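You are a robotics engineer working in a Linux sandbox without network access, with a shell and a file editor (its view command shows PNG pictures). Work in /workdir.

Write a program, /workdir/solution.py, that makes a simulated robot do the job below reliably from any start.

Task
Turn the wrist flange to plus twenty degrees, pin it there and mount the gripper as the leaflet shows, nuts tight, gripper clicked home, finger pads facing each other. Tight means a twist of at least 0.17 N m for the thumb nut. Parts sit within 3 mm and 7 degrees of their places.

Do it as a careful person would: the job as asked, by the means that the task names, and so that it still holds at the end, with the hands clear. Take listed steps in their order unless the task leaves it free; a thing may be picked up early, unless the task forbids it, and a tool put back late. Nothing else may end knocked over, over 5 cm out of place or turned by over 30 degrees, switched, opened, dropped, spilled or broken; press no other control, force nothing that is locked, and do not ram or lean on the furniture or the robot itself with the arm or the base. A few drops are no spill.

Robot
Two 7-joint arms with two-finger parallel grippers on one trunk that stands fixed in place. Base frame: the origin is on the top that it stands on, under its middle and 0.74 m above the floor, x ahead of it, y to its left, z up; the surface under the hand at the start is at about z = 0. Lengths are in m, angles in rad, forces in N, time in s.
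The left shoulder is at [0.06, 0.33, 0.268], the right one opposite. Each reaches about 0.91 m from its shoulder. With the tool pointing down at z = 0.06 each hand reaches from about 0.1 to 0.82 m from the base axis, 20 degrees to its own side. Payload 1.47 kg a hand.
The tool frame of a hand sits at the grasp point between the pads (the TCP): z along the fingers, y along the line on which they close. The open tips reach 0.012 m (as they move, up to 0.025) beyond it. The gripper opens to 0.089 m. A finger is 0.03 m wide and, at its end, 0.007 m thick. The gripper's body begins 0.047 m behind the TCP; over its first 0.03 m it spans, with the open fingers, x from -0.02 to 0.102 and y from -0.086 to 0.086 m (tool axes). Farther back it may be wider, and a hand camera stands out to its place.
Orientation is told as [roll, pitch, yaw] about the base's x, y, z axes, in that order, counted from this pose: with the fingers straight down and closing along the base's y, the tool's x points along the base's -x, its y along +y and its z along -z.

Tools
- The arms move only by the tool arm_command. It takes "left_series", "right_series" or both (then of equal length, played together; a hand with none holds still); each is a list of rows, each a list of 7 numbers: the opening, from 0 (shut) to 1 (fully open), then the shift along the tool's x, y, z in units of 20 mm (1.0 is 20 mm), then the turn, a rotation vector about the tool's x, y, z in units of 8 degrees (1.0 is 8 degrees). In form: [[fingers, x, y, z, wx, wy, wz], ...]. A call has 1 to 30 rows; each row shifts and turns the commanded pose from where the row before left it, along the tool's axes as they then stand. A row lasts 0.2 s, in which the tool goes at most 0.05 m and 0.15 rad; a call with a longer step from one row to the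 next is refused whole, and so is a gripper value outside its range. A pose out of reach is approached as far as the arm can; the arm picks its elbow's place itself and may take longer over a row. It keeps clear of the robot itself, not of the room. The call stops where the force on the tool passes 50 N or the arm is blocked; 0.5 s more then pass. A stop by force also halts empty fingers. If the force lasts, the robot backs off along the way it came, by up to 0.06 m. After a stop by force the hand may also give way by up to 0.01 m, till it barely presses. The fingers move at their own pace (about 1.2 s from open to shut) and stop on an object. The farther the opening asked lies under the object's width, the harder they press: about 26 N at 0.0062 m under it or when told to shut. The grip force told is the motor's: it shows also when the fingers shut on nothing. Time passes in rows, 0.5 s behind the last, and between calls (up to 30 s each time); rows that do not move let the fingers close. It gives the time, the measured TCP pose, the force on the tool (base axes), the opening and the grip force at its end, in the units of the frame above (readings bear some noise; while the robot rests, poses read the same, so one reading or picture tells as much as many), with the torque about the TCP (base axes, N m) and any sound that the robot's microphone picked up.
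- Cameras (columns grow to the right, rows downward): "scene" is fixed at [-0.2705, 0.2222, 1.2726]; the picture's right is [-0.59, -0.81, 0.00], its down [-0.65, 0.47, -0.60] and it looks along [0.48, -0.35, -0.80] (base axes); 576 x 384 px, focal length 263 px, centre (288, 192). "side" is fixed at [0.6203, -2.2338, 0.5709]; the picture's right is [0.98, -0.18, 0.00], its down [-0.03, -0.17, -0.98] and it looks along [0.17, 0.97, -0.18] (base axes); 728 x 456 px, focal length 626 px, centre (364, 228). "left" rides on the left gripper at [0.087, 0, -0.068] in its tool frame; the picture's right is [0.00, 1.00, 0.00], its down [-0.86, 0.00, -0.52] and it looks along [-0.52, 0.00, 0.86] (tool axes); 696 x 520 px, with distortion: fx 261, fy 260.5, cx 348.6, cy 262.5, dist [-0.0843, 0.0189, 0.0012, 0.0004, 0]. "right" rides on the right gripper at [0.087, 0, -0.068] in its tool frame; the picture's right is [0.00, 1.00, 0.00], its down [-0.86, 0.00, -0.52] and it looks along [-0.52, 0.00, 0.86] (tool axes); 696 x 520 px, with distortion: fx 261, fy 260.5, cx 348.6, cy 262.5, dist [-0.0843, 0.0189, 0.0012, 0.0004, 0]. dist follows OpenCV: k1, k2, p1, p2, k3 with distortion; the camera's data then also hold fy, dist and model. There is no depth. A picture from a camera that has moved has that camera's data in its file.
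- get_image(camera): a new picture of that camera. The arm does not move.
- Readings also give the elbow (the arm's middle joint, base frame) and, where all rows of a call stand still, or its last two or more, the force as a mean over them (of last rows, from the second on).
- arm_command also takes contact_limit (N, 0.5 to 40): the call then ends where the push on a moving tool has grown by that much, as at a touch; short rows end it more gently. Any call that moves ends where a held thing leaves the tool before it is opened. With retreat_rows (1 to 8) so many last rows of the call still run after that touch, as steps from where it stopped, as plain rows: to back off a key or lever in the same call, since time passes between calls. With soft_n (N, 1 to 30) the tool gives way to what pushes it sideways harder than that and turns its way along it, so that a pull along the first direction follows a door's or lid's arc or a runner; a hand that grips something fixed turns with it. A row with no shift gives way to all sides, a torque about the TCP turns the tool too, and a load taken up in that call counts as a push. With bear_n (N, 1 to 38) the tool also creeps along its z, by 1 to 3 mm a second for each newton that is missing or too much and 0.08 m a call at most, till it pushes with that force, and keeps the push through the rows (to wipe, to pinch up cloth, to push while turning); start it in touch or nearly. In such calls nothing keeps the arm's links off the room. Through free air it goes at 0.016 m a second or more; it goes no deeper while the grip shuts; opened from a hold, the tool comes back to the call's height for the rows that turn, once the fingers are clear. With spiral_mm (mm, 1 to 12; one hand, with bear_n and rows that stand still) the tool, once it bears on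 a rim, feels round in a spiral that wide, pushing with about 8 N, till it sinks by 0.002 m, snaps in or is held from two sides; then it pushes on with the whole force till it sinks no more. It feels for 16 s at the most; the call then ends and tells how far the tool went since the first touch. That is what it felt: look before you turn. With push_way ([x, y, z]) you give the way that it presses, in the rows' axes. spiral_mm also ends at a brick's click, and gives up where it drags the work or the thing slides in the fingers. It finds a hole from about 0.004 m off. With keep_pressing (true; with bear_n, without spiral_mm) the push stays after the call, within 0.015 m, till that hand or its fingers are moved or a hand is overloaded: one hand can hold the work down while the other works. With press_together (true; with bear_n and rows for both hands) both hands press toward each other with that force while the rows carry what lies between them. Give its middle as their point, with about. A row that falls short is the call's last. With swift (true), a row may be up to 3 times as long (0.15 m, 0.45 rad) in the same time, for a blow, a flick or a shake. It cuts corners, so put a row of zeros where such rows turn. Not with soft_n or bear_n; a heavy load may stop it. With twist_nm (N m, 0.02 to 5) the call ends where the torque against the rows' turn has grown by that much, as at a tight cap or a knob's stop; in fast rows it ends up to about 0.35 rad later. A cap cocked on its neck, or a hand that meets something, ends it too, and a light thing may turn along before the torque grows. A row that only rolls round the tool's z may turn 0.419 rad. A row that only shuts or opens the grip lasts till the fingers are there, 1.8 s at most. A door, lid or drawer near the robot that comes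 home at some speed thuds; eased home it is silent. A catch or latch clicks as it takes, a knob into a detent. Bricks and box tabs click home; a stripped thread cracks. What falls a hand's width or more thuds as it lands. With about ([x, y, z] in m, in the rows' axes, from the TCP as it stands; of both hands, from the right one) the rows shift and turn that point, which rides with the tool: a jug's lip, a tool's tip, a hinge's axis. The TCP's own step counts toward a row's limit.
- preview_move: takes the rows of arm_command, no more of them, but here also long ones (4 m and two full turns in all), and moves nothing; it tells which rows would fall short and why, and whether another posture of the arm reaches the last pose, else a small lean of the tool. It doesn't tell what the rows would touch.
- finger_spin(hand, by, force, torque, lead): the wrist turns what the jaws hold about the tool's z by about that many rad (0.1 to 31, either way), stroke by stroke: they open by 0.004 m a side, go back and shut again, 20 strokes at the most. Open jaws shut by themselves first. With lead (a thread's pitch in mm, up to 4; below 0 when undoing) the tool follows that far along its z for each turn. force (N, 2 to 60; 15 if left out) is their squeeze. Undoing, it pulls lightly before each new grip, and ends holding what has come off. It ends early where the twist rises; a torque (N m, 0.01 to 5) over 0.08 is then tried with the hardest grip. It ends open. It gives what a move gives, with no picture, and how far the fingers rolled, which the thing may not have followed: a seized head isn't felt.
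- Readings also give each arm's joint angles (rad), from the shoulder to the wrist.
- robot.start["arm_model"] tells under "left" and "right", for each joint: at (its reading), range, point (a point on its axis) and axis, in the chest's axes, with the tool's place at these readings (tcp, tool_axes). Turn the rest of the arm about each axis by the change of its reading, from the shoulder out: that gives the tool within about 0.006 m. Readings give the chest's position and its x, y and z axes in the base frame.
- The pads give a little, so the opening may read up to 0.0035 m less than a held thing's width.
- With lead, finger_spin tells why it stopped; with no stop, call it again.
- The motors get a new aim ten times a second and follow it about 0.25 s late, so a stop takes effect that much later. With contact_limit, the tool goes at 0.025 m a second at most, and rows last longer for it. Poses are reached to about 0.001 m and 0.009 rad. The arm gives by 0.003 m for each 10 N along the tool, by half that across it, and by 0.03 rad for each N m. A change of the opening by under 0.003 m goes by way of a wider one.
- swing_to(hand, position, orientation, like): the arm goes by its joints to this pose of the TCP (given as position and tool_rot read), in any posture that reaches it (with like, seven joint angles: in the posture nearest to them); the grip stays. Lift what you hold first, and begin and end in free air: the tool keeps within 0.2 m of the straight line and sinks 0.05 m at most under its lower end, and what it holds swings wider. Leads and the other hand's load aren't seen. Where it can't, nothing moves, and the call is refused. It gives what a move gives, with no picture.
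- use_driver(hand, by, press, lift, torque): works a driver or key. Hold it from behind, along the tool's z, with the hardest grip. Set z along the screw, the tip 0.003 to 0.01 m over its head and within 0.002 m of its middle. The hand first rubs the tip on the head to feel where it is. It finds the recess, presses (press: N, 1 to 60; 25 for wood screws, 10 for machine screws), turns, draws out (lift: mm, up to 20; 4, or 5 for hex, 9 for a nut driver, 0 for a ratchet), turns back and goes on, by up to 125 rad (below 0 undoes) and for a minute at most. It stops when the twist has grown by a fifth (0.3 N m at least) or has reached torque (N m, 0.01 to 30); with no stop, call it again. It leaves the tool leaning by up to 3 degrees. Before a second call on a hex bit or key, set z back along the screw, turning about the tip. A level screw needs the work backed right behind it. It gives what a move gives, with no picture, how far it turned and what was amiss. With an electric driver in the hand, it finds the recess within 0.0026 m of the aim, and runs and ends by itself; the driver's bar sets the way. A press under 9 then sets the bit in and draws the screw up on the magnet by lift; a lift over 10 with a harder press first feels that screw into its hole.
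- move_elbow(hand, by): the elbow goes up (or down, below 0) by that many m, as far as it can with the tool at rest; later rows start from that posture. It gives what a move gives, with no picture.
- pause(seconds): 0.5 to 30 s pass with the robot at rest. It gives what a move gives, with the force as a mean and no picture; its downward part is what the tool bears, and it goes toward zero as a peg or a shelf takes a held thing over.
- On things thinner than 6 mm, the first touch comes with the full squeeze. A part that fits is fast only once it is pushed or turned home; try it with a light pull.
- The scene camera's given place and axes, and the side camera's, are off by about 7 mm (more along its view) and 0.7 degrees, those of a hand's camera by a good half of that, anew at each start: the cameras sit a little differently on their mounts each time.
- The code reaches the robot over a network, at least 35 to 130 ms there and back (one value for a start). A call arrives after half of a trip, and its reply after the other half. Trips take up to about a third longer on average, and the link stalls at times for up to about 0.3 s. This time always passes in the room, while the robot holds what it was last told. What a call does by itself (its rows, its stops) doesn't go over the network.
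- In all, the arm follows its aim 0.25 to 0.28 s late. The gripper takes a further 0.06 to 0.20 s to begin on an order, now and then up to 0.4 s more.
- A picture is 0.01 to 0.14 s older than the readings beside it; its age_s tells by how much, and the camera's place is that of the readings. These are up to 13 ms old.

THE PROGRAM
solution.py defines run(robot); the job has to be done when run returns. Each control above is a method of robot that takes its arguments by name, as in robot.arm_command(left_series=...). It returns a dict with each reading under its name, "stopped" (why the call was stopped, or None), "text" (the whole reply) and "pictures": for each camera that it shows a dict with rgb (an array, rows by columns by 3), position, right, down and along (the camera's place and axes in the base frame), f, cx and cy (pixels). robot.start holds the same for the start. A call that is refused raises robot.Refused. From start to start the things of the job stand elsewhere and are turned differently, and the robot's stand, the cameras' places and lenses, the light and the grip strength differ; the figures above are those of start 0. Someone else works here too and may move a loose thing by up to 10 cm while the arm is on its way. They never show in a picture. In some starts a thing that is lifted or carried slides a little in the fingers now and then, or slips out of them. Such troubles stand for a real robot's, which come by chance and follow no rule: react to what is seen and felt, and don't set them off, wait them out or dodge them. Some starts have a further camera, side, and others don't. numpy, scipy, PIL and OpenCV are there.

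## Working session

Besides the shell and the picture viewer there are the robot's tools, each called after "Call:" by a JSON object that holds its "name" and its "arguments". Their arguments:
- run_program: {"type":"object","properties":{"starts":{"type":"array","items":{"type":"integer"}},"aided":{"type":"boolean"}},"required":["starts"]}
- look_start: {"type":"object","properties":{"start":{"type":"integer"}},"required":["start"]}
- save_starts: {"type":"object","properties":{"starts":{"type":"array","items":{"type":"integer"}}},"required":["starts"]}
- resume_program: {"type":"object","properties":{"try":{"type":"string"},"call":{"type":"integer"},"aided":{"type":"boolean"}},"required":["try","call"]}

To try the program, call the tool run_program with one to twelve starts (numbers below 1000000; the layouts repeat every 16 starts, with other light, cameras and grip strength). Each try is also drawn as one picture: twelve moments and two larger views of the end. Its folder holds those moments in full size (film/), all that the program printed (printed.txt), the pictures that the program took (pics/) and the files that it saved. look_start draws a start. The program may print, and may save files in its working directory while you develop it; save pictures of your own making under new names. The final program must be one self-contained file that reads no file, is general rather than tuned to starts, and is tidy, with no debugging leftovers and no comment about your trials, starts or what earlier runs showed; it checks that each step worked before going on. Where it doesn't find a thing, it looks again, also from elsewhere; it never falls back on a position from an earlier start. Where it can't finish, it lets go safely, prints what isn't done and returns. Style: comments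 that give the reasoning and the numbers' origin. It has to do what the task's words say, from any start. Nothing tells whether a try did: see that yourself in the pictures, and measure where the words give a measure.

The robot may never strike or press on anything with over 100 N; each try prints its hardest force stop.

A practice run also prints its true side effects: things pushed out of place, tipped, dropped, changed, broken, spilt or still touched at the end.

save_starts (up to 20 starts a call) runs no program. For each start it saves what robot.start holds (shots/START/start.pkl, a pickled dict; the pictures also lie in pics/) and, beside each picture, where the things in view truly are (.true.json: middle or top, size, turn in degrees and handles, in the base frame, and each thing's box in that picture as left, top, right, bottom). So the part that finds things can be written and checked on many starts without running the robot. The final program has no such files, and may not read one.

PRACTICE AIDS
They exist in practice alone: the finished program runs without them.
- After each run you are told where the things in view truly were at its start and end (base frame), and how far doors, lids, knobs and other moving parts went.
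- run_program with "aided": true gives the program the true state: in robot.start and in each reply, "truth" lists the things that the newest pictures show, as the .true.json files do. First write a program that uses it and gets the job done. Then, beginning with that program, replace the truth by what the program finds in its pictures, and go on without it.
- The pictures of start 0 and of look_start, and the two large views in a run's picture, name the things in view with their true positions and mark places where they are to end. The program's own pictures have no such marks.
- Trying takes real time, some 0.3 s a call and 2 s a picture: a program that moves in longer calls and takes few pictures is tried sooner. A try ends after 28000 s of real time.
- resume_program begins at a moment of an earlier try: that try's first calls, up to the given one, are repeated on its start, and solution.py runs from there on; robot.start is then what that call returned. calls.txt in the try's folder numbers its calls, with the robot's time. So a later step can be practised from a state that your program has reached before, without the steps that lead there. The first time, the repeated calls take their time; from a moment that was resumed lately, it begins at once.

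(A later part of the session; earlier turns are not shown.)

```bash
cd /workdir; cat src/30_view.py src/40_find.py
```

```text
# --------------------------------------------------------------------------------------------
# Pictures, and fitting shapes to their edges
# --------------------------------------------------------------------------------------------

def sample(image, pixels):
    """Bilinear values of an image at an array of (column, row) places."""
    flat = pixels.reshape(-1, 2).astype(np.float32)
    rows = -(-len(flat) // 1024)                # remap takes no map longer than 32767 a side
    grid = np.zeros((max(rows, 1) * 1024, 2), np.float32)
    grid[:len(flat)] = flat
    values = cv2.remap(image, grid.reshape(-1, 1024, 2), None, cv2.INTER_LINEAR,
                       borderMode=cv2.BORDER_REPLICATE)
    return values.reshape(len(grid), -1)[:len(flat)].reshape(pixels.shape[:-1] + image.shape[2:])


class Mount:
    """A hand camera's place on its tool: as the robot tells it, and how far that is off."""

    def __init__(self):
        self.readings = []
        self.told = np.eye(4)
        self.error = np.eye(4)

    def note(self, camera_in_tool):
        """The tool's angles read noisier than the camera's, so their relation is averaged."""
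        self.readings.append(camera_in_tool)
        self.told = np.mean(self.readings, 0)
        self.told[:3, :3] = Rotation.from_matrix(self.told[:3, :3]).as_matrix()


class View:
    """One picture of a hand camera."""

    def __init__(self, picture, mount, tool, opening):
        self.mount, self.opening = mount, opening
        axes = np.c_[picture["right"], picture["down"], picture["along"]]
        self.told = motion(picture["position"], Rotation.from_matrix(axes).as_rotvec())
        mount.note(inverse(tool) @ self.told)
        self.focal = np.array([picture["f"], picture.get("fy", picture["f"])])
        self.centre = np.array([picture["cx"], picture["cy"]]) - 0.5      # counted from pixel middles
        self.distortion = picture.get("dist", np.zeros(5))
        self.raw = np.asarray(picture["rgb"], np.uint8)
        self.size = np.array(self.raw.shape[1::-1])
        self.hand = hand_outline(opening)
        self.before = None      # an earlier picture from about the same place, if there is one
        self.parts = []         # in such a one, the loose parts as (shape, pose)

    @property
    def camera(self):
        return self.told @ self.mount.error

    @property
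    def tool(self):
        return self.told @ inverse(self.mount.told)

    def pixels(self, local):
        """Where points given in the camera's axes show (OpenCV's lens model)."""
        k1, k2, p1, p2, k3 = self.distortion
        depth = np.maximum(local[..., 2], 1e-3)
        x, y = local[..., 0] / depth, local[..., 1] / depth
        r2 = x * x + y * y
        gain = 1 + r2 * (k1 + r2 * (k2 + r2 * k3))
        return np.stack([x * gain + 2 * p1 * x * y + p2 * (r2 + 2 * x * x),
                         y * gain + 2 * p2 * x * y + p1 * (r2 + 2 * y * y)], -1) * self.focal + self.centre

    def project(self, points):
        return self.pixels(apply(inverse(self.camera), points))

    def sees(self, points, blockers=(), margin=1.5 * MM):
        """Which points lie in the picture, behind neither the hand nor a (shape, pose) given."""
        at = self.project(points)
        seen = ((at > 4) & (at < self.size - 5)).all(-1)
        for shape, T in [(self.hand, self.tool), *blockers]:
            back = inverse(T)
            seen[seen] = ~shape.hides(apply(back, points[seen]), apply(back, self.camera[:3, 3]), margin)
        return seen


def window(view, pixels):
    """The piece of the picture round those pixels, wide enough to filter, and their places in it."""
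    flat = pixels.reshape(-1, 2)
    low = np.clip(flat.min(0, initial=math.inf) - 6, 0, view.size - 8).astype(int)
    high = np.clip(flat.max(0, initial=0) + 8, low + 8, view.size).astype(int)
    return view.raw[low[1]:high[1], low[0]:high[0]].astype(np.float32), pixels - low


def slopes(image):
    """A smoothed picture and its slopes across and down. The root evens out dark and bright edges."""
    tone = cv2.GaussianBlur(np.sqrt(image + 30) * 24, (0, 0), 0.8)
    return tone, cv2.Sobel(tone, -1, 1, 0) / 8, cv2.Sobel(tone, -1, 0, 1) / 8


def edge_strength(view, pixels, normals, looks):
    """How clearly the picture shows, at each pixel, an edge that runs square to its normal."""
    image, pixels = window(view, pixels)
    tone, across, down = slopes(image)
    nx, ny = normals[..., :1], normals[..., 1:]
    gx, gy = sample(across, pixels), sample(down, pixels)
    strength = (norm(gx * nx + gy * ny) - 0.5 * norm(gy * nx - gx * ny)) / math.sqrt(3)
    if (looks > STEP).any():
        xx, xy, yy = (sample(cv2.Sobel(tone, -1, *order), pixels) / 4 for order in ((2, 0), (1, 1), (0, 2)))
        bend = (xx * nx * nx + 2 * xy * nx * ny + yy * ny * ny).mean(-1)
        strength = np.where(looks == DARK_LINE, bend, np.where(looks == BRIGHT_LINE, -bend, strength))
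    return strength


def edges_in_view(view, shape, T, blockers=()):
    """A posed shape's visible edge points: in its own axes, as pixels, their normals and looks."""
    points, directions, looks = shape.edges_seen_from(apply(inverse(T), view.camera[:3, 3]))
    seen = view.sees(apply(T, points), blockers)
    points, directions = points[seen], directions[seen]
    pixels = view.project(apply(T, points))
    along = unit(view.project(apply(T, points + 0.1 * MM * directions)) - pixels)
    return points, pixels, along[:, ::-1] * (1, -1), looks[seen]


FAINT_EDGE = 2.0    # grey levels per pixel: above the grain, below a steel edge against the table


def nearest_edges(view, pixels, normals, looks, reach):
    """Offset along each normal to the likeliest edge within reach, and a trust from 0 to 1."""
    steps = np.arange(-reach - 0.5, reach + 0.75, 0.5)
    profile = edge_strength(view, pixels[:, None] + steps[:, None] * normals[:, None],
                            normals[:, None], looks[:, None])
    before, here, after = profile[:, :-2], profile[:, 1:-1], profile[:, 2:]
    peaks = np.where((here >= before) & (here > after), np.maximum(here - FAINT_EDGE / 2, 0), 0)
    best = np.arange(len(pixels)), (np.sqrt(peaks) * np.exp(-(steps[1:-1] / reach) ** 2)).argmax(1)
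    curve = np.minimum(before[best] - 2 * here[best] + after[best], -1e-6)
    offsets = steps[1:-1][best[1]] + np.clip(0.25 * (before[best] - after[best]) / curve, -0.5, 0.5)
    return offsets, peaks[best] ** 2 / (peaks[best] ** 2 + FAINT_EDGE ** 2)


def fit(scene, spread, reaches=(6, 4, 3, 2, 1.5, 1.5)):
    """Fit parameters to picture edges by robust Gauss-Newton steps with a shrinking search.

    scene(x) lists (view, shape, pose, blockers); x starts at zero and is expected within
    spread of it. Returns x and the share of the shapes' visible edges that the pictures confirm.
    """
    spread = np.asarray(spread, float)
    x, support = np.zeros(len(spread)), 0.0
    for reach in reaches:
        matches, offsets, trusts = [], [], []
        for view, shape, T, blockers in scene(x):
            points, pixels, normals, looks = edges_in_view(view, shape, T, blockers)
            offset, trust = nearest_edges(view, pixels, normals, looks, reach)
            matches.append((points, pixels, normals))
            offsets.append(offset)
            trusts.append(trust)
        offsets, trusts = np.concatenate(offsets), np.concatenate(trusts)
        if len(offsets) < 12:
            return x, 0.0
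        jacobian = np.array([
            np.concatenate([((view.project(apply(T, points)) - pixels) * normals).sum(1)
                            for (view, _, T, _), (points, pixels, normals) in zip(scene(x + nudge), matches)])
            for nudge in np.diag(spread) * 0.01]).T / 0.01
        step = np.zeros(len(x))
        for _ in range(6):
            weights = trusts / (1 + ((offsets - jacobian @ step) / (0.3 * reach)) ** 2)
            step = np.linalg.solve((jacobian.T * weights) @ jacobian + np.eye(len(x)),
                                   (jacobian.T * weights) @ offsets - x / spread)
        x = x + step * spread
        support = np.mean(trusts * np.exp(-(offsets - jacobian @ step) ** 2 / 2))
    scene(x)
    return x, float(support)



# --------------------------------------------------------------------------------------------
# Finding things
# --------------------------------------------------------------------------------------------

CELL = 4 * MM
# The table within the arms' reach, as a grid of points.
GROUND = np.stack(np.meshgrid(np.arange(-0.07, 0.76, CELL), np.arange(-0.6, 0.6, CELL), 0, indexing="ij"), -1)[:, :, 0]


def shades(view, pixels):
    """How blue, how green and how light the picture is at those pixels, as logarithms."""
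    image, pixels = window(view, pixels)
    red, green, blue = np.moveaxis(np.log(sample(cv2.GaussianBlur(image, (0, 0), 0.8), pixels) + 15), -1, 0)
    return np.stack([blue - red, green - (red + blue) / 2, (red + green + blue) / 3], -1)


@functools.lru_cache(maxsize=20)
def table_shade(view):
    """Of all large faces in view the table is the bluest: paper, steel and floor are warmer."""
    points = GROUND[::4, ::4].reshape(-1, 3)
    found = shades(view, view.project(points[view.sees(points)]))
    return np.median(found[found[:, 0] > np.percentile(found[:, 0], 85) - 0.12], 0)


def tints(view, pixels):
    """Shades measured against the table's, which takes out the camera's exposure and colour cast."""
    return shades(view, pixels) - table_shade(view)


def shows(colour, tint):
    """From 0 to 1, how well tints pass for a colour; "any" stands for all but the table's."""
    blue, green, light = np.moveaxis(tint, -1, 0)
    hue = green / np.maximum(-blue, 0.1)    # about -0.35 for red, -0.05 for orange, 0.2 for brass
    if colour == "red":
        return ramp(-blue, 0.35, 0.65) * ramp(-hue, 0.16, 0.26)
    if colour == "orange":
        return ramp(-blue, 0.45, 0.75) * ramp(hue, -0.26, -0.16) * ramp(hue, 0.24, 0.1)
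    if colour == "blue":
        return ramp(blue, 0.15, 0.35)
    if colour == "black":
        return ramp(-light, 0.1, 0.55) * ramp(abs(blue + 0.15), 0.5, 0.3)
    foreign = np.max([ramp(abs(blue), 0.07, 0.18), ramp(abs(green), 0.05, 0.12),
                      ramp(-light, 0.4, 0.7), ramp(light, 0.28, 0.45)], 0)
    if colour == "brass":                   # its glare is nearly white
        return np.maximum(ramp(-blue, 0.33, 0.55) * ramp(hue, 0.02, 0.1), 0.6 * foreign * ramp(light, 0.15, 0.4))
    if colour == "paper":
        return ramp(-blue, 0.12, 0.25) * ramp(light, -0.3, -0.1)
    if colour in ("steel", "shiny"):
        grey = foreign * ramp(abs(blue + 0.2), 0.35, 0.22)
        return grey * ramp(light, -0.9, -0.45) if colour == "steel" else grey
    return foreign


def novelty(view, points):
    """From 0 to 1, how much a picture differs at those points from the earlier one. This tells a
    fallen steel part from the steel of the stand. All counts as new where a loose part was."""
    before = view.before
    if before is None:
        return np.ones(len(points))
    slack = 1.5 * np.array([[0, 0], [1, 0], [0, 1], [-1, 0], [0, -1]])[:, None]     # pixels
    change = tints(view, view.project(points)) - tints(before, before.project(points) + slack)
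    return np.where(before.sees(points, before.parts), ramp(norm(change * (2, 2, 1)).min(0), 0.05, 0.2), 1)


def likeness(shape, T, views, blockers, reach=1.5):
    """From 0 to 1, how well the pictures show the shape at that pose, by colours and by edges.
    None if it lies out of their sight."""
    colours, edges = [], []
    for view in views:
        points, paint, facing = shape.skin_seen_from(apply(inverse(T), view.camera[:3, 3]))
        weights = facing * view.sees(apply(T, points), blockers)
        if weights.sum() > 0.4 * facing.sum():
            tint = tints(view, view.project(apply(T, points)))
            shares = weights / weights.sum() * novelty(view, apply(T, points))
            colours.append(sum(shows(c, tint[paint == c]) @ shares[paint == c] for c in set(paint)))
            offsets, trusts = nearest_edges(view, *edges_in_view(view, shape, T, blockers)[1:], reach)
            edges += list(trusts * np.exp(-(offsets / reach) ** 2))
    return math.sqrt(np.mean(colours) * np.mean(edges)) if edges else None


def slide_to_edges(shape, T, views, blockers, reaches=(5, 4, 3, 2, 1.5, 1.5), turn=10 * DEG):
    """The pose, shifted and turned on what it rests on, that the pictures' edges confirm best."""
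    middle = apply(T, shape.corners.mean(0))

    def moved(x):
        return about(middle, pose(x[0], x[1], 0, x[2])) @ T

    x, _ = fit(lambda x: [(view, shape, moved(x), blockers) for view in views], [5 * MM, 5 * MM, turn], reaches)
    return moved(x)


def lean_to_edges(shape, T, views, blockers):
    """The pose that the pictures' edges confirm best if the thing may also be propped up on something."""
    middle = apply(T, shape.corners.mean(0))

    def moved(x):
        return about(middle, motion(x[:3], x[3:])) @ T

    x, _ = fit(lambda x: [(view, shape, moved(x), blockers) for view in views],
               [4 * MM] * 3 + [10 * DEG] * 3, (9, 9, 6, 6, 4, 3, 2, 1.5, 1.5))
    return moved(x)


def plan_view(views, height, colour, blockers):
    """A map of the level at that height: how consistently the pictures show each cell in the
    colour, and as something other than the table. Only what truly lies there does so in all."""
    points = GROUND + (0, 0, height)
    totals = np.zeros((3, *GROUND.shape[:2]), np.float32)
    for view in views:
        coarse = points[::2, ::2]
        seen = view.sees(coarse.reshape(-1, 3), blockers, 4 * MM).reshape(coarse.shape[:2])
        seen = ndimage.minimum_filter(seen.repeat(2, 0).repeat(2, 1), 2, origin=-1)[:len(points), :points.shape[1]]
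        tint = tints(view, view.project(points[seen]))
        totals[:, seen] += [shows("any", tint) * novelty(view, points[seen]), shows(colour, tint), np.ones(len(tint))]
    occupied, coloured = totals[:2] / (totals[2] + 0.7)
    return occupied ** 2 * coloured


def edge_maps(view):
    """For eight directions, whether an edge runs that way within a pixel or two (0 to 255)."""
    _, across, down = slopes(view.raw.astype(np.float32))
    maps = []
    for angle in np.arange(8) * math.pi / 8:
        c, s = math.cos(angle), math.sin(angle)
        strength = np.maximum(norm(across * c + down * s) - norm(down * c - across * s), 0)
        maps.append(cv2.GaussianBlur(255 * strength ** 2 / (strength ** 2 + 12 * FAINT_EDGE ** 2), (0, 0), 1))
    return np.array(maps, np.uint8)


def rough_likeness(shape, T, shifts, views):
    """A quick likeness, from a few points of the shape, for each of many level shifts of it."""
    colours, edges = np.zeros((2, len(shifts)))
    for view in views:
        def shifted(points):
            at = view.project(apply(T, points)[:, None] + np.eye(3, k=-1) * MM)
            return at[:, :1] + shifts / MM @ (at[:, 1:] - at[:, :1])

        eye = apply(inverse(T), view.camera[:3, 3])
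        points, paint, facing = (a[::len(a) // 50 + 1] for a in shape.skin_seen_from(eye))
        tint = tints(view, shifted(points))
        colours += sum(facing[paint == c] @ shows(c, tint[paint == c]) for c in set(paint)) / facing.sum()
        points, directions, _ = (a[::len(a) // 70 + 1] for a in shape.edges_seen_from(eye))
        along = view.project(apply(T, points + MM * directions)) - view.project(apply(T, points))
        sector = np.round(np.arctan2(along[:, :1], -along[:, 1:]) * 8 / math.pi).astype(int) % 8
        at = np.clip(shifted(points) + 0.5, 0, view.size - 1).astype(int)
        edges += edge_maps(view)[sector, at[..., 1], at[..., 0]].mean(0)
    return colours * edges


def best_pose(kind, rest, place, views, blockers):
    """The likeliest pose, with its likeness, of a thing whose key point is near the place."""
    place = np.r_[place[:2], apply(rest, kind.key_point)[2]]
    views = sorted((view for view in views if view.sees(place[None], blockers)[0]),
                   key=lambda view: norm(view.camera[:3, 3] - place))[:6]
    centred = pose(*-apply(rest, kind.key_point)[:2]) @ rest
    radius = norm(apply(centred, kind.shape.corners)[:, :2]).max()
    span = np.arange(-8, 9) * np.clip(radius / 7, 1.5 * MM, 3 * MM)
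    shifts = np.array(list(itertools.product(span, span)))
    # Turns that move the rim by 6 mm at most; a round thing on its end needs only one.
    symmetry = kind.symmetry if abs(rest[2, 2]) > 0.999 else 1
    guesses = []
    for yaw in np.arange(0, 2 * math.pi / symmetry, min(6 * MM / radius, 15 * DEG)) if symmetry else [0.0]:
        T = pose(*place[:2], 0, yaw) @ centred
        scores = rough_likeness(kind.shape, T, shifts, views)
        guesses.append((scores.max(), pose(*shifts[scores.argmax()]) @ T))
    poses = [slide_to_edges(kind.shape, T, views, blockers) for _, T in sorted(guesses, key=first)[-3:] if views]
    return max([(0, rest)] + [(likeness(kind.shape, T, views, blockers) or 0, T) for T in poses], key=first)


def ledge(blockers, points, level):
    """Under which of the points there is something to rest on at that level."""
    under = points * (1, 1, 0) + (0, 0, level - 2 * MM)
    return np.any([shape.contains(apply(inverse(T), under)) for shape, T in blockers
                   if shape not in (TRUNK, EASEL)] + [np.full(points.shape[:-1], level < MM)], 0)


def candidates(kind, rests, level, views, blockers):
    """Yields (likeness, pose) for the few blobs in the plan view that suit the kind best."""
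    rests = [raised(rest, level) for rest in rests]
    height = np.median([apply(rest, kind.key_point)[2] for rest in rests])
    blobs = plan_view(views, height, kind.key[0], blockers)
    blobs *= ndimage.binary_dilation(ledge(blockers, GROUND, level), iterations=3)
    for shape, T in blockers:
        blobs[shape.contains(apply(inverse(T), GROUND + (0, 0, level + 6 * MM)), 2 * MM)] = 0
    # Streaks and patches longer than the thing, such as the table's rim, are taken off.
    size = 2 * norm(kind.shape.corners - kind.key_point).max()
    cells = round(size / CELL)
    blobs = cv2.GaussianBlur(blobs, (0, 0), 1.2)
    blobs = np.minimum(ndimage.white_tophat(blobs, (1, cells)), ndimage.white_tophat(blobs, (cells, 1)))
    for _ in range(4):
        if blobs.max() < 0.05:
            return
        near = norm(GROUND - GROUND.reshape(-1, 3)[blobs.argmax()]) < 0.8 * size
        own = ndimage.binary_propagation(blobs == blobs.max(), mask=near & (blobs > 0.5 * blobs.max()))
        yield max((best_pose(kind, rest, GROUND[own].mean(0), views, blockers) for rest in rests), key=first)
        blobs[ndimage.binary_dilation(own, iterations=3)] = 0


# A thing's own likeness is 0.6 to 0.9, that of clutter mostly under 0.5, of the bare table under 0.3.
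DOUBTFUL, LIKELY, CERTAIN = 0.35, 0.5, 0.68


def search(kind, views, blockers):
    """The pose of one thing of the kind that stands on the table, or None."""
    best = (LIKELY, None)
    for found in candidates(kind, kind.rests[:1], 0, views, blockers):
        log("  candidate", kind.name, found[0], found[1][:3, 3] / MM, yaw_of(found[1]) / DEG, found[1][2, 2])
        best = max(best, found, key=first)
        if best[0] > CERTAIN:
            break
    return best[1]


def find_easel(views, blockers):
    """The easel's pose, from the straight edge, as long as it is wide, where its paper begins."""
    paper = np.sqrt(plan_view(views, 4 * MM, "paper", blockers))
    span = np.arange(-60, 61) * CELL
    patch = np.stack(np.meshgrid(span, span, 0, indexing="ij"), -1)[:, :, 0]
    guesses = []
    for yaw in np.arange(-60, 61) * DEG:
        x, y, _ = np.moveaxis(apply(pose(yaw=-yaw), patch), -1, 0)
        step = cv2.filter2D(paper, -1, np.clip(x / CELL, -1, 1) * np.exp(-(x / 0.02) ** 2) * (abs(y) < 0.21))
        guesses.append((step.max(), pose(*GROUND.reshape(-1, 3)[step.argmax()], yaw)))
    return slide_to_edges(EASEL, max(guesses, key=first)[1], views, blockers, (8, 5, 3), 2 * DEG)
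```

```bash
cd /workdir; cat src/50_arm.py
```

```text
# --------------------------------------------------------------------------------------------
# One arm
# --------------------------------------------------------------------------------------------

FULL_OPENING = 0.089
DOWN = np.diag([-1.0, 1.0, -1.0, 1.0])      # the tool with the fingers straight down, yaw 0
WRIST = (0, 0, -0.25)                       # the wrist joint in the tool's axes, from the arm model
SHOULDERS = {"left": np.array([0.06, 0.33]), "right": np.array([0.06, -0.33])}
TRAVEL_HEIGHT = 0.30                        # a held part then passes over the finished work (0.22 m)


class Setback(Exception):
    """A step did not work out this time."""


def tool_pose(position, yaw):
    """The tool pointing straight down."""
    return pose(*position, yaw) @ DOWN


def aloft(T, height=TRAVEL_HEIGHT):
    return raised(T, max(0.0, height - T[2, 3]))


def steps(path, stride, turn):
    """The poses along a path of waypoints, at most that far and that angle apart."""
    poses = path[:1]
    for here, goal in itertools.pairwise(path):
        shift, rotation = goal[:3, 3] - here[:3, 3], turn_between(here, goal)
        count = max(1, math.ceil(norm(shift) / stride), math.ceil(norm(rotation) / turn))
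        poses += [motion(shift * share) @ here @ motion(turn=rotation * share)
                  for share in np.arange(1, count + 1) / count]
    return poses


class Arm:
    def __init__(self, robot, side, heard):
        self.robot, self.side, self.state = robot, side, robot.start
        self.sign = 1 if side == "left" else -1
        self.shoulder = SHOULDERS[side]
        self.mount = Mount()
        self.heard = heard                  # all sounds so far, a list that both arms add to
        self.load = None                    # the plan by which it holds a part
        self.aim = self.tool                # the commanded pose, which the rows build on
        self.fingers = min(1.0, self.opening / FULL_OPENING)

    @property
    def tool(self):
        turn = Rotation.from_euler("xyz", self.state[f"{self.side}_tool_rot"]).as_rotvec()
        return motion(self.state[f"{self.side}_position"], turn) @ DOWN

    @property
    def opening(self):
        return self.state[f"{self.side}_gripper_width"]

    @property
    def force(self):
        return np.array(self.state[f"{self.side}_force"])

    @property
    def joints(self):
        return np.array(self.state[f"{self.side}_joint angles"])

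    def look(self):
        picture = self.robot.get_image(camera=self.side)["pictures"][self.side]
        return View(picture, self.mount, self.tool, self.opening)

    def posture(self, T):
        """The wrist's bearing and distance from the shoulder, and the hand's twist. The twist is
        about the last joint's angle: zero with the camera outermost, at its stop near a half turn."""
        out = apply(T, WRIST)[:2] - self.shoulder
        bearing = math.atan2(out[1], out[0])
        return np.array([bearing, norm(out), wrap(yaw_of(T @ DOWN) + math.pi - bearing)])

    def over(self, position, twist):
        """The tool pointing down at that position, with that twist."""
        return tool_pose(position, self.posture(tool_pose(position, 0))[0] + math.pi + twist)

    def arc(self, start, end):
        """Waypoints that lead the wrist round the shoulder, and the twist not across its stop."""
        before, after = self.posture(start), self.posture(end)
        leans = [turn_between(tool_pose((0, 0, 0), yaw_of(T @ DOWN)), T) for T in (start, end)]
        count = math.ceil(max(*abs(after - before)[[0, 2]] / (0.5, 1.5), norm(leans[1] - leans[0]) / 0.6) + 1e-9)
        path = []
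        for share in np.arange(1, count) / count:
            bearing, distance, twist = before + share * (after - before)
            T = tool_pose((0, 0, start[2, 3] + share * (end[2, 3] - start[2, 3])), twist + bearing - math.pi)
            T = T @ motion(turn=leans[0] + share * (leans[1] - leans[0]))
            T[:2, 3] = self.shoulder + apply(pose(yaw=bearing), (distance, 0, 0))[:2] - apply(T, WRIST)[:2]
            path.append(T)
        return path + [end]

    def route(self, start, end):
        """Straight up, across over everything, straight down."""
        return [aloft(start), *self.arc(aloft(start), aloft(end)), end]

    def series(self, poses):
        """The rows that lead through the poses, in arm_command's units of 20 mm and 8 degrees."""
        rows = [[self.fingers, *((inverse(A) @ B)[:3, 3] / 0.02).tolist(), *(turn_between(A, B) / (8 * DEG)).tolist()]
                for A, B in itertools.pairwise(poses)]
        return {f"{self.side}_series": rows}

    def reaches(self, path):
        try:
            reply = self.robot.preview_move(**self.series(steps([self.aim, *path], 4.0, 4.0)))
        except self.robot.Refused:
            log("preview refused")
            return False
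        log("preview", reply["text"][:160])
        return "fall short" not in reply["text"]

    def call(self, control, **arguments):
        self.state = control(**arguments)
        self.heard += re.findall(r"\w+", " ".join(re.findall(r"heard: (.*)", self.state["text"])))
        return self.state

    def follow(self, path, stride=0.04, turn=0.14, **options):
        """Run through the waypoints. False if the arm was stopped or fell short."""
        poses = steps([self.aim, *path], stride, turn)
        for begin in range(0, len(poses) - 1, 30):
            piece = poses[begin:begin + 31]
            reply = self.call(self.robot.arm_command, **self.series(piece), **options)
            if reply["stopped"] or "out of reach" in reply["text"]:
                # After a touch the aim stays on the path, as far along as the tool got.
                tool = self.tool
                got = min(steps(piece, stride / 20, turn / 20), key=lambda T: separation(T, tool))
                self.aim = got if separation(got, tool) < 4 * MM else tool
                return False
            self.aim = piece[-1]
        return True

    def move(self, path, **options):
        if not self.follow(path, **options):
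            raise Setback(f"the {self.side} arm was stopped on its way")

    def travel(self, target):
        self.move(self.route(self.aim, target))

    def approach(self, target):
        """Go to a pose close by, making good on the way most of what the arm is off its aim."""
        off_aim = (inverse(self.aim) @ self.tool)[:3, 3], turn_between(self.aim, self.tool)
        self.aim = self.aim @ motion(0.7 * off_aim[0], 0.7 * off_aim[1])
        self.move([target], stride=0.01)

    def push(self, depth, force, stride=1.5 * MM):
        """Go down (or up, below zero) by that much at most. True if that force was met on the way."""
        return not self.follow([raised(self.aim, -depth)], stride=stride, contact_limit=force)

    def feel_in(self, force):
        """Let the robot feel for the hole under the held part and push it in. True if it went in."""
        down = (-self.aim[2, :3]).tolist()
        reply = self.call(self.robot.arm_command, **self.series([self.aim] * 4),
                          bear_n=force, spiral_mm=4, push_way=down)
        self.aim = motion((self.tool - self.aim)[:3, 3]) @ self.aim
        return "it sank" in reply["text"]

    def relax(self):
        """Take the strain out of the arm, which gives 0.3 mm a newton along the tool, half that across."""
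        for _ in range(2):
            if norm(self.force) > 4:
                self.follow([self.aim @ motion(self.force @ self.aim[:3, :3] * (0.15, 0.15, 0.3) * MM)])

    def set_opening(self, width):
        self.fingers = float(np.clip(width / FULL_OPENING, 0, 1))
        self.follow([self.aim])

    def rise(self):
        """Go straight up to the travel height. Where the robot's own body bars that, edge upward
        toward the open space ahead of the shoulder."""
        for aside in (0, 0.02, 0.04, 0.06):
            if self.aim[2, 3] > TRAVEL_HEIGHT - MM or self.follow([aloft(self.aim)]):
                return
            outward = unit(self.shoulder + (0.35, 0) - self.aim[:2, 3])
            self.follow([pose(*aside * outward, 0.02) @ self.aim], stride=0.005, contact_limit=5)

    def unwind(self):
        """Rise and turn the hand away from its stop, where its pose does not tell which way it is wound."""
        self.rise()
        self.move([self.aim @ motion(turn=(0, 0, 0.2 * self.sign * self.joints[-1]))])

    def straighten(self):
        """Rise, and untwist the upper arm if it has wound up: its first and third joints can turn
        against each other with the tool at rest, till one of them is at its stop."""
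        self.rise()
        if abs(self.joints[2]) > 1.2:
            self.follow([aloft(self.aim, TRAVEL_HEIGHT + 0.06)])      # a swing may sink by 0.05 m
            bearing, _, twist = self.posture(self.aim)
            like = [-self.sign * bearing, -0.3, 0, 2.1, 0, 1.3, self.sign * twist]
            log("straighten", self.side, self.joints)
            self.call(self.robot.swing_to, hand=self.side, position=self.aim[:3, 3].tolist(),
                      orientation=Rotation.from_matrix((self.aim @ DOWN)[:3, :3]).as_euler("xyz").tolist(),
                      like=[float(angle) for angle in like])
            log("straightened", self.joints, (self.tool - self.aim)[:3, 3] / MM)

    def park(self):
        """Go out to its own side, where the arm leaves the other one the whole table."""
        rest = self.over(apply(pose(*self.shoulder, TRAVEL_HEIGHT, self.sign * 58 * DEG), (0.44, 0, 0)), 0)
        if separation(self.aim, rest) > 0.07:
            self.straighten()
            self.travel(rest)
```

```bash
cd /workdir; cat src/60_bench.py
```

```text
# --------------------------------------------------------------------------------------------
# What is where
# --------------------------------------------------------------------------------------------

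UPRIGHT = np.eye(4)
STOCK = {PLATE: 1, GRIPPER: 1, BLOCK: 1, PIN: 1, NUT: 2, FINGER: 2, DOWEL: 1}    # the plainest first
# What a fallen part may lie on: table, the stand's foot, pin block, dial, flange, mounted plate.
LEVELS = np.array([0, 8, 30, 95, 110, 121]) * MM
MIN_CLEARANCE = 1 * MM


@dataclass(eq=False)
class Thing:
    kind: Kind
    pose: np.ndarray
    seat: np.ndarray = None     # where it sits on the flange, once it does

    @property
    def place(self):
        return apply(self.pose, self.kind.key_point)

    @property
    def level(self):
        """The height of what it rests on."""
        return apply(self.pose, self.kind.shape.corners)[:, 2].min()


class Room:
    """What a hand has to keep clear of."""

    def __init__(self, blockers):
        self.trunk, *others = [apply(T, cloud(STAND_HULL if shape is STAND else shape)) for shape, T in blockers]
        self.things = np.concatenate(others)
        self.points = np.r_[self.trunk, self.things]
        self.free_spots, self.prospects = {}, {}    # worked out once, when they are asked for

    def free_spot(self, arm):
        """The roomiest place on the table that is handy for the arm."""
        if arm not in self.free_spots:
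            spots = np.array([apply(pose(*arm.shoulder, 0, bearing * DEG), (distance, 0, 0))[:2]
                              for bearing in range(-40, 41, 5) for distance in (0.26, 0.30, 0.34)])
            space = np.array([min(0.12, norm(self.points[:, :2] - spot).min()) for spot in spots])
            self.free_spots[arm] = spots[np.argmax(space - 0.1 * abs(spots[:, 1]) - (abs(spots[:, 1]) > 0.45))]
        return self.free_spots[arm]

    def strain(self, arm, tool, opening, berth=MIN_CLEARANCE):
        """How awkward a pose of the hand is; infinite if it is out of the question."""
        _, distance, twist = arm.posture(tool)
        cramp = min(norm(apply(tool, WRIST)[:2] - shoulder) for shoulder in SHOULDERS.values())
        # The limits are those that preview_move shows; the tool never points upward.
        if cramp < 0.17 or distance > 0.66 or abs(twist) > 2.9 or tool[2, 2] > 0.1:
            return math.inf
        if lowest(tool, hand_boxes(opening)) < MIN_CLEARANCE:
            return math.inf
        off_trunk = clearance(tool, opening, self.trunk)
        room = min(off_trunk, clearance(tool, opening, self.things))
        if room < berth or self.meets_wrist(tool):
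            return math.inf
        # Within 2 cm of its own trunk the robot often declines to go on.
        return (8 * MM / room + 3 * ramp(off_trunk, 0.02, 0.01) + 40 * max(0, 0.21 - cramp)
                + distance + 10 * max(0, distance - 0.5) + 0.1 * abs(twist) + 3 * max(0, abs(twist) - 2.4)
                + 1.5 * math.acos(max(-1, min(1, -tool[2, 2]))))

    def meets_wrist(self, tool):
        """The wrist's housing, 0.09 m thick, sits 0.076 m off the tool's axis, on whichever side
        the arm happens to put it."""
        local = apply(inverse(tool), self.things) - WRIST
        return (apply(tool, WRIST)[2] < 0.045 + 0.076 * norm(tool[:2, 2])
                or ((abs(local[:, 2]) < 0.05) & (norm(local[:, :2]) < 0.12)).any())


class Bench:
    """The two arms, and what their cameras have found out about the table."""

    def __init__(self, robot):
        self.heard = []
        self.arms = [Arm(robot, side, self.heard) for side in SHOULDERS]
        self.stand = self.easel = None
        self.stand_for = {}     # each arm's own measure of the stand; they differ by under 1 mm
        self.angle = 0.0
        self.things = []
        self.first_survey = []  # pictures from before any part was moved
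        self.fruitless = 0      # surveys in a row that left something unfound
        self.mirages = []       # places where a part seemed to be and was not

    def use(self, arm):
        """One arm works at a time, with the other out of the way. It comes first in the list."""
        for other in self.arms:
            if other is not arm:
                other.park()
        self.arms.sort(key=lambda other: other is not arm)
        return arm

    def flange(self, arm=None):
        return self.stand_for.get(arm, self.stand) @ pose(yaw=self.angle)

    def loose(self, kind=None):
        return [t for t in self.things if t.seat is None and kind in (None, t.kind)]

    def free_seats(self, kind):
        return [seat for seat in SEATS.get(kind, []) if all(t.seat is not seat for t in self.things)]

    def missing(self):
        return [kind for kind, count in STOCK.items() for _ in range(count - sum(t.kind is kind for t in self.things))]

    def blockers(self, but=None):
        """All that is known, as (shape, pose), beginning with the robot's own trunk."""
        placed = [(TRUNK, UPRIGHT)]
        if self.easel is not None:
            placed += [(EASEL, self.easel)]
        if self.stand is not None:
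            placed += [(STAND, self.stand), (FLANGE, self.flange())]
        return placed + [(t.kind.shape, t.pose) for t in self.things if t is not but]

    def survey(self, arm):
        """Pictures from above that cover the arm's half of the table. While something stays
        unfound, they take in the table's far end, and every second set is made from new places."""
        self.use(arm).fingers = 1.0
        arm.straighten()
        stops = [(0.33, 0.42, 0, 180), (0.34, 0.22, 0, 180), (0.34, 0.05, 0, 160), (0.19, 0.13, 0, 95)]
        if self.fruitless:
            stops = [(0.57, 0.18, 0.04, 170), (0.58, 0.42, 0.04, 180)] + stops      # well above the easel
        detour = apply(pose(yaw=self.fruitless), (0.03 * (self.fruitless % 2), 0, 0))
        views = []
        for x, y, higher, yaw in stops:
            T = tool_pose(detour + (x, arm.sign * y, TRAVEL_HEIGHT + higher), arm.sign * yaw * DEG)
            if arm.follow(arm.route(arm.aim, T)):
                views.append(arm.look())
        return views

    def find_stand(self, views):
        """Find the flange by its orange tab. The dial under it has to show too, since the leaflet
        bears pictures of the flange."""
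        flange = search(DISC, views, self.blockers())
        if flange is None:
            raise Setback("the wrist flange was not found")
        score, self.angle = max((likeness(STAND, flange @ pose(yaw=-angle), views, [(FLANGE, flange)], 3) or 0, angle)
                                for angle in np.arange(-45, 46, 2.5) * DEG)
        if score < LIKELY:
            raise Setback("the flange's dial was not found")
        self.stand = flange @ pose(yaw=-self.angle)

    def calibrate(self, arm, overviews):
        """Fit the camera's true place on the hand together with the stand's pose. Close pictures
        from all round fix the camera's offset, and the overviews fix its angles. Returns them all."""
        views = list(overviews)
        for twist, back, height in ((-120, 20, 180), (-60, 50, 170), (0, 0, 190), (60, 50, 170), (120, 20, 180)):
            T = arm.over((*self.stand[:2, 3], height * MM), twist * DEG) @ pose(-back * MM)
            arm.move(arm.route(arm.aim, T) if twist == -120 else arm.arc(arm.aim, T))
            views.append(arm.look())

        def scene(x):
            arm.mount.error = motion(x[:3], x[3:6])
            stand = self.stand @ pose(x[6], x[7], 0, x[8])
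            flange = stand @ pose(yaw=self.angle + x[9])
            return [term for view in views
                    for term in ((view, STAND, stand, [(FLANGE, flange)]), (view, FLANGE, flange, []))]

        spread = [4 * MM, 4 * MM, 6 * MM] + [0.4 * DEG] * 3 + [5 * MM, 5 * MM, 3 * DEG, 3 * DEG]
        x, support = fit(scene, spread, (16, 16, 12, 12, 9, 6, 4, 3, 2, 1.5, 1.5))
        log("calib", arm.side, x[:3] / MM, x[3:6] / DEG, (self.stand @ pose(x[6], x[7]))[:2, 3] / MM, (yaw_of(self.stand) + x[8]) / DEG, (self.angle + x[9]) / DEG, support)
        if support < 0.6:       # a true fit confirms about 0.8 of the edges
            arm.mount.error = np.eye(4)
            raise Setback(f"the {arm.side} camera could not be calibrated on the stand")
        self.stand = self.stand_for[arm] = self.stand @ pose(x[6], x[7], 0, x[8])
        self.angle += x[9]
        return views

    def get_bearings(self):
        """Find the stand, calibrate both cameras on it, then find the easel and the parts."""
        self.stand, overviews, views = None, [], []
        for arm in self.arms:
            arm.unwind()
        try:
            for arm in list(self.arms):
                own = self.survey(arm)
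                overviews += own
                if self.stand is None:
                    self.find_stand(own)
                views += self.calibrate(arm, own)
        except Setback:
            self.fruitless += 1
            raise
        self.easel = find_easel(views, self.blockers())
        for kind in self.missing():
            score, T = self.in_holes(kind, views)
            if score < LIKELY:
                T = search(kind, views, self.blockers())
            if T is not None:
                log("found", kind.name, T[:3, 3] / MM, "true", off(kind, T))
                self.things.append(Thing(kind, T))
        if self.missing():
            self.fruitless += 1
            return
        self.first_survey = overviews
        for view in overviews:
            view.parts = [(t.kind.shape, t.pose) for t in self.things if t.kind is not BLOCK]

    def in_holes(self, kind, views):
        """(likeness, pose) of a part in the likeliest of the places made for it: a free seat, or,
        as the dowel comes, 8 mm deep in one of the block's holes."""
        places = [raised(self.flange() @ seat, kind.thread) for seat in self.free_seats(kind) if self.first_survey]
        if kind is DOWEL:
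            places += [block.pose @ pose(x * MM, 0, 22 * MM) for block in self.loose(BLOCK) for x in (20, -20)]
        found = [(0, None)]
        for T in places:
            close = sorted(views, key=lambda view: norm((view.camera - T)[:3, 3]))[:8]
            T = slide_to_edges(kind.shape, T, close, self.blockers(), (2, 1.5))
            found.append((likeness(kind.shape, T, close, self.blockers()) or 0, T))
        return max(found, key=first)

    def dismiss(self, thing):
        """Forget a thing that turned out not to be where it seemed."""
        self.things.remove(thing)
        self.mirages.append(thing.place)

    def confirm(self, thing, views, least):
        """Refine a loose thing's pose from new pictures. If they show it with less than that
        likeness it has been moved, and is forgotten."""
        shape, blockers = thing.kind.shape, self.blockers(thing)
        T = slide_to_edges(shape, thing.pose, views, blockers, turn=thing.kind.yaw_spread(thing.pose))
        score = likeness(shape, T, views, blockers)
        log("confirm", thing.kind.name, (T - thing.pose)[:2, 3] / MM, wrap(yaw_of(T @ inverse(thing.pose))) / DEG, score, "true", off(thing.kind, T))
        if score is None:
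            return True
        if score < least:
            self.things.remove(thing)
            return False
        if score > LIKELY:
            thing.pose = T
        return True

    def close_views(self, place):
        """Pictures of a place from three sides, taken from as near as is safe."""
        room = Room(self.blockers())
        arm = self.use(min(self.arms, key=lambda arm: abs(norm(place[:2] - arm.shoulder) - 0.3)))
        out = place[:2] - arm.shoulder
        spot = arm.shoulder + unit(out) * np.clip(norm(out), 0.24, 0.58)
        arm.fingers, views = 1.0, []
        arm.straighten()
        for twist in (-1.9, 0.0, 1.9):
            T = arm.over((*spot, place[2] + 0.06), twist)
            while T[2, 3] < TRAVEL_HEIGHT and clearance(T, FULL_OPENING, room.points) < 0.015:
                T = raised(T, 0.02)
            if arm.reaches(arm.route(arm.aim, T)) and arm.follow(arm.route(arm.aim, T)):
                views.append(arm.look())
        return views

    def examine(self, thing):
        """Tell from close pictures just how a disturbed thing lies. False if it is not there."""
        kind, place, blockers = thing.kind, thing.place, self.blockers(thing)
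        views = self.close_views(place)
        levels = [thing.level] + [level for level in LEVELS if 3 * MM < abs(level - thing.level) < 0.02
                                  and ledge(blockers, place + circle(15, 0), level).any()]
        found = [best_pose(kind, raised(rest, level), place, views, blockers) for level in levels for rest in kind.rests]
        # A propped-up pose has more freedom to please the pictures, so it has to do clearly better.
        for _, flat in sorted(found, key=first)[-4:] if views else []:
            T = lean_to_edges(kind.shape, flat, views, blockers)
            if separation(T, flat) > 0.008 and min(abs(Thing(kind, T).level - level) for level in levels) < 2 * MM:
                found.append(((likeness(kind.shape, T, views, blockers) or 0) - 0.1, T))
        score, T = max(found, key=first)
        log("examine", kind.name, [round(f[0], 2) for f in found], T[:3, 3] / MM, T[2, :3], "true", off(kind, T))
        # From this near, a part shows with 0.65 or more. Less will do once a search has failed.
        if score < max(LIKELY, 0.62 - 0.06 * self.fruitless):
            self.dismiss(thing)
            return False
        thing.pose = T
        return True

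    def sightings(self, kind, views):
        """The poses at which the pictures seem to show a thing of the kind, the likeliest first."""
        def rank(score, T):
            thing = Thing(kind, T)
            return score - 0.08 * (thing.level > MM) - 0.15 * sum(norm(thing.place - place) < 0.02 for place in self.mirages)

        found = [self.in_holes(kind, views)]
        for level in LEVELS:
            found += candidates(kind, kind.rests, level, views, self.blockers())
            ranked = sorted([(rank(score, T), T) for score, T in found if score > 0.45], key=first, reverse=True)
            log("sightings", kind.name, level / MM, [(round(float(score), 2), (T[:3, 3] / MM).round()) for score, T in ranked[:3]])
            if ranked and ranked[0][0] > CERTAIN:
                break
        return [T for _, T in ranked[:3]]

    def look_again(self):
        """Survey the table anew for what is missing, in whatever way it may lie now."""
        views = [view for arm in list(self.arms) for view in self.survey(arm)]
        for thing in self.loose():
            self.confirm(thing, views, LIKELY)
        for view, earlier in itertools.product(views, self.first_survey):
            if separation(view.camera, earlier.camera) < 0.015:
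                view.before = earlier
        for kind in self.missing():
            for T in self.sightings(kind, views):
                self.things.append(Thing(kind, T))
                if self.examine(self.things[-1]):
                    break
        self.fruitless = self.fruitless + 1 if self.missing() else 0
```

```bash
cd /workdir; cat src/70_plan.py
```

```text
# --------------------------------------------------------------------------------------------
# Choosing a grip
# --------------------------------------------------------------------------------------------

FINGER_GAP = 6 * MM         # between an open pad and the part
LIFT = 65 * MM              # straight up by this much, a part is above all the loose ones


@dataclass(eq=False)
class Grip:
    tool: np.ndarray        # the tool's pose in the part's axes
    width: float            # of the part between the pads
    opening: float          # of the fingers as they come and go
    cost: float
    square: bool            # whether the part's pose in the fingers is sure enough to stand it up,
    true: bool              # and to mount it


@dataclass(eq=False)
class Plan:
    thing: Thing
    arm: Arm
    grip: Grip
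    end: np.ndarray         # the part's pose at the end
    seat: np.ndarray        # that place on the flange; None if it is on the table

    @property
    def pick(self):
        return self.thing.pose @ self.grip.tool

    @property
    def place(self):
        return self.end @ self.grip.tool

    @property
    def above(self):
        return raised(self.place, self.thing.kind.entry + 0.03)


def pad_places(thing, hold, frame, lean, tolerant):
    """Yields (cost, tool, middle of the contact) for a hand that closes along the frame's y,
    leans about that line, and reaches as far down as it may, at several places along the part."""
    face, pads = apply(frame, hold.face), hand_boxes(hold.width * MM)[:1]
    line = frame[:3, 1]
    down = unit(line * line[2] - (0, 0, 1))
    square = motion(face.mean(0))
    square[:3, :3] = np.c_[np.cross(line, down), line, down]
    floor = max(thing.level + 1.5 * MM, face[:, 2].mean() - 16 * MM)
    if min(frame[2, 2], abs(thing.pose[2, 2])) > 0.99:
        floor = thing.level + hold.floor * MM
    for slide in np.arange(-42, 43, 3) * MM:
        tool = square @ pose(slide) @ motion(turn=(0, lean, 0)) @ pose(z=-pads[0, 5])
        sink = min(lowest(tool, pads), lowest(tool, pads + np.array([0, 0, 1, 1, 0, 0]) * FINGER_GAP)) - floor
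        tool = motion(down * sink / -down[2]) @ tool
        local = apply(inverse(tool), face)
        # Only what lies 1.5 mm inside the pad's edges counts, for the errors in the part's place.
        contact = (abs(local[:, 0]) < 13.5 * MM) & (abs(local[:, 2] - pads[0, 4:].mean()) < 19.5 * MM)
        extent = norm(np.ptp(local[contact], axis=0)) if contact.any() else 0.0
        if extent > (2.5 if tolerant else 3.5) * MM:
            middle = face[contact].mean(0)
            lever = norm((middle - apply(thing.pose, thing.kind.middle))[:2])
            yield 8 * MM / extent + lever / (15 * MM) + abs(local[contact, 0].mean()) / (30 * MM), tool, middle


def grips(thing, tolerant):
    """Yields the grips of a part as it lies. With tolerant, there are also those that hold it
    off the pads' middle or askew, and the hand's angles go in finer steps."""
    kind, back, fine = thing.kind, inverse(thing.pose), 1 + tolerant
    on_end = abs(thing.pose[2, 2]) > 0.99
    skews = (0, 15, -15, 30, -30) if tolerant and (kind.symmetry or not on_end) else (0,)
    for hold, flip in itertools.product(kind.holds, kind.flips):
        # The fingers close about level: a round part offers such a line within half a step.
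        frames = [frame for frame in (thing.pose @ flip @ frame for frame in hold.frames(24 * fine))
                  if abs(frame[2, 1]) < (0.45 if hold.reach else 0.07)]
        half_length = min(15, hold.reach if on_end or hold.ends else kind.middle[2] / MM)
        for frame, lean in itertools.product(frames, np.linspace(-60, 60, 8 * fine + 1) * DEG):
            places = sorted(pad_places(thing, hold, frame, lean, tolerant), key=first)
            for (cost, tool, middle), skew in itertools.product(places if tolerant else places[:1], skews):
                span = (hold.width / math.cos(skew * DEG) + 2 * half_length * abs(math.tan(skew * DEG))) * MM
                central = norm(apply(back, middle)[:2]) < 8 * MM and lowest(flip @ back @ tool, hand_boxes(span)[:1]) > 0
                square = central and not skew
                yield Grip(back @ about(middle, pose(yaw=skew * DEG)) @ tool, hold.width * MM, span + 2 * FINGER_GAP,
                           cost + abs(skew) / 20 + (not hold.true), square, square and hold.true)


def on_table(kind, rest, grip, spot):
    """(cost, pose) of a part that is tilted like the given rest and brought to the spot, in twelve
    turns. Where the pads reach below it, it is let go a little above the table."""
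    heading = math.atan2(rest[1, 2], rest[0, 2])
    rest = pose(yaw=-heading) @ pose(*-apply(rest, kind.middle)[:2], -Thing(kind, rest).level) @ rest
    hover = max(0, 1.4 * MM - min(lowest(rest @ grip.tool, hand_boxes(opening)) for opening in (grip.width, grip.opening)))
    if hover > (5 if rest[2, 2] > 0.99 else 10) * MM:       # from higher up, a standing part would topple
        return []
    return [(hover / MM, pose(*spot, hover, yaw * DEG) @ rest) for yaw in range(0, 360, 30)]


class Planner:
    """Chooses the arm, the grip and the place for a part."""

    def __init__(self, bench):
        self.bench = bench
        self.tried = []         # (arm, tool) of the grips so far; where one failed, others go first

    def choose(self, kind):
        """A plan that brings a loose part to a free seat. A part that is hemmed in or has fallen
        over may have to be stood on a free spot first, or at worst be laid there."""
        things = self.bench.loose(kind)
        if not things:
            raise Setback(f"the {kind.name} was not found")
        for tolerant, goals in ((False, [self.seats]), (True, [self.seats, self.stands, self.topples]),
                                (True, [self.layovers])):
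            options = []
            for thing in things:
                room, offered = Room(self.bench.blockers(thing)), list(grips(thing, tolerant))
                for arm in self.bench.arms:
                    options += self.options(thing, arm, room, offered, goals, MIN_CLEARANCE if tolerant else 4 * MM)
            plan = self.first_in_reach(options)
            if plan:
                return plan
        raise Setback(f"no grip of the {kind.name} is in reach")

    def options(self, thing, arm, room, offered, goals, berth, count=30):
        """(cost, plan) for the handiest distinct grips that suit both the thing and one of the goals."""
        picks = [(grip.cost + room.strain(arm, thing.pose @ grip.tool, grip.opening, berth), grip) for grip in offered]
        options = []
        for cost, grip in sorted(picks, key=first):
            pick = thing.pose @ grip.tool
            if cost == math.inf or len(options) == count:
                break
            if clearance(grip.tool, grip.opening, cloud(thing.kind.shape)) < MIN_CLEARANCE:
                continue
            if any(separation(pick, plan.pick) < 0.015 and (plan.grip.square or not grip.square) for _, plan in options):
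                continue
            end_cost, plan = self.best_end(thing, arm, room, grip, goals)
            if plan:
                repeats = sum(other is arm and separation(pick, T) < 0.03 for other, T in self.tried)
                options.append((cost + end_cost + 2 * repeats, plan))
        return options

    @staticmethod
    def best_end(thing, arm, room, grip, goals):
        """(cost, plan) for the handiest end within the first of the goals that this grip allows.
        A goal lists ends as (cost, the part's pose, seat)."""
        for goal in goals:
            cost, end, seat = min([(math.inf, None, None)] + [
                (extra + room.strain(arm, end @ grip.tool, grip.opening), end, seat)
                for extra, end, seat in goal(thing, arm, room, grip)], key=first)
            if end is not None:
                return cost, Plan(thing, arm, grip, end, seat)
        return math.inf, None

    def seats(self, thing, arm, _, grip):
        """The goal of a free seat on the flange, in every turn that looks the same."""
        kind, flange = thing.kind, self.bench.flange(arm)
        twins = [t.pose for t in self.bench.things if t.kind is kind and t is not thing]     # mounted or not
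        return [(0, flange @ seat @ turn @ flip, seat) for seat in SEATS[kind]
                if grip.true and all(norm((flange @ seat - T)[:3, 3]) > 0.02 for T in twins)
                for turn, flip in itertools.product(kind.turns, kind.flips)]

    @staticmethod
    def stands(thing, arm, room, grip):
        """The goal of standing on a free spot. From its side, only a square grip stands a part up."""
        if not grip.square and thing.pose[2, 2] < 0.9:
            return []
        return [(4 + cost, T, None) for cost, T in on_table(thing.kind, UPRIGHT, grip, room.free_spot(arm))]

    @staticmethod
    def topples(thing, arm, room, grip):
        """The goal, for a part that is upside down, of being tipped so far that it falls over."""
        pick = thing.pose @ grip.tool
        lean = math.atan2(pick[2, 0], -pick[2, 2])
        rests = [DOWN @ motion(turn=(0, lean + way * thing.kind.topple, 0)) @ inverse(grip.tool)
                 for way in (1, -1) if thing.pose[2, 2] < -0.6]
        return [(8 + cost, T, None) for rest in rests for cost, T in on_table(thing.kind, rest, grip, room.free_spot(arm))]

    def layovers(self, thing, arm, room, grip):
        """The goal of lying on a free spot as it does now, but turned to suit the next grip."""
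        return [(cost + self.prospect(Thing(thing.kind, T), arm, room), T, None)
                for cost, T in on_table(thing.kind, thing.pose, grip, room.free_spot(arm))
                if separation(T, thing.pose) > 0.04 and room.strain(arm, T @ grip.tool, grip.opening) < math.inf]

    def prospect(self, thing, arm, room):
        """The cost of righting a part from the arm's free spot; it depends on where its head points."""
        key = arm, round(math.atan2(thing.pose[1, 2], thing.pose[0, 2]) / (30 * DEG)) % 12
        if key not in room.prospects:
            offered = [grip for grip in grips(thing, True) if grip.square]
            costs = sorted(cost for other in self.bench.arms for cost, _ in self.options(
                thing, other, room, offered, [self.seats, self.stands], 4 * MM, count=3))
            room.prospects[key] = np.mean((costs + [18] * 3)[:3])      # 18: dearer than any real plan
        return room.prospects[key]

    def way_in(self, plan):
        """The hand's way to its grip. Near a column or the easel, a leaning hand has more room if
        it comes along its own axis than straight down."""
        low = raised(plan.pick, LIFT)
        slanting = low @ pose(z=-0.06 - 0.08 * norm(low[:2, 2]))
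        points = Room(self.bench.blockers(plan.thing)).points
        high = max(aloft(low, slanting[2, 3]), slanting, key=lambda T: clearance(T, FULL_OPENING, points))
        return [high, low, plan.pick]

    def way_out(self, plan):
        """The way from the grip to above the place, no higher than it takes to pass everything by 2 cm."""
        arm, room = plan.arm, Room(self.bench.blockers(plan.thing))

        def clear(tool):
            local = apply(plan.grip.tool @ inverse(tool), room.points)
            return (not plan.thing.kind.shape.contains(local[norm(local) < 0.1], 0.02).any()
                    and room.strain(arm, tool, plan.grip.width, 0.02) < math.inf)

        high, low, _ = self.way_in(plan)
        for height in np.linspace(0.1, TRAVEL_HEIGHT, 11):
            across = [aloft(high, height), *arm.arc(aloft(high, height), aloft(plan.above, height))]
            if all(map(clear, steps(across, 0.02, 0.2))):
                break
        return [low, high, *across, plan.above]

    def first_in_reach(self, options):
        """The cheapest plan that the robot's own preview confirms, or None."""
        options = sorted(options, key=first)
        for _ in range(30):
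            if not options:
                break
            cost, plan = options[0]
            arm, way = self.bench.use(plan.arm), self.way_in(plan)
            log("plan", plan.thing.kind.name, len(options), arm.side, cost, "twist", arm.posture(plan.pick)[2], arm.posture(plan.place)[2], "lean", math.acos(-plan.pick[2, 2] * .999999) / DEG, math.acos(-plan.place[2, 2] * .999999) / DEG, "open", plan.grip.opening / MM, plan.grip.cost, plan.seat is not None)
            arm.fingers = plan.grip.opening / FULL_OPENING
            arm.straighten()
            if arm.reaches(arm.route(arm.aim, way[0]) + way[1:] + self.way_out(plan)):
                return plan
            options = [(cost, other) for cost, other in options if other.arm is not arm
                       or max(separation(other.pick, plan.pick), separation(other.place, plan.place) / 4) > 0.03]
        return None
```

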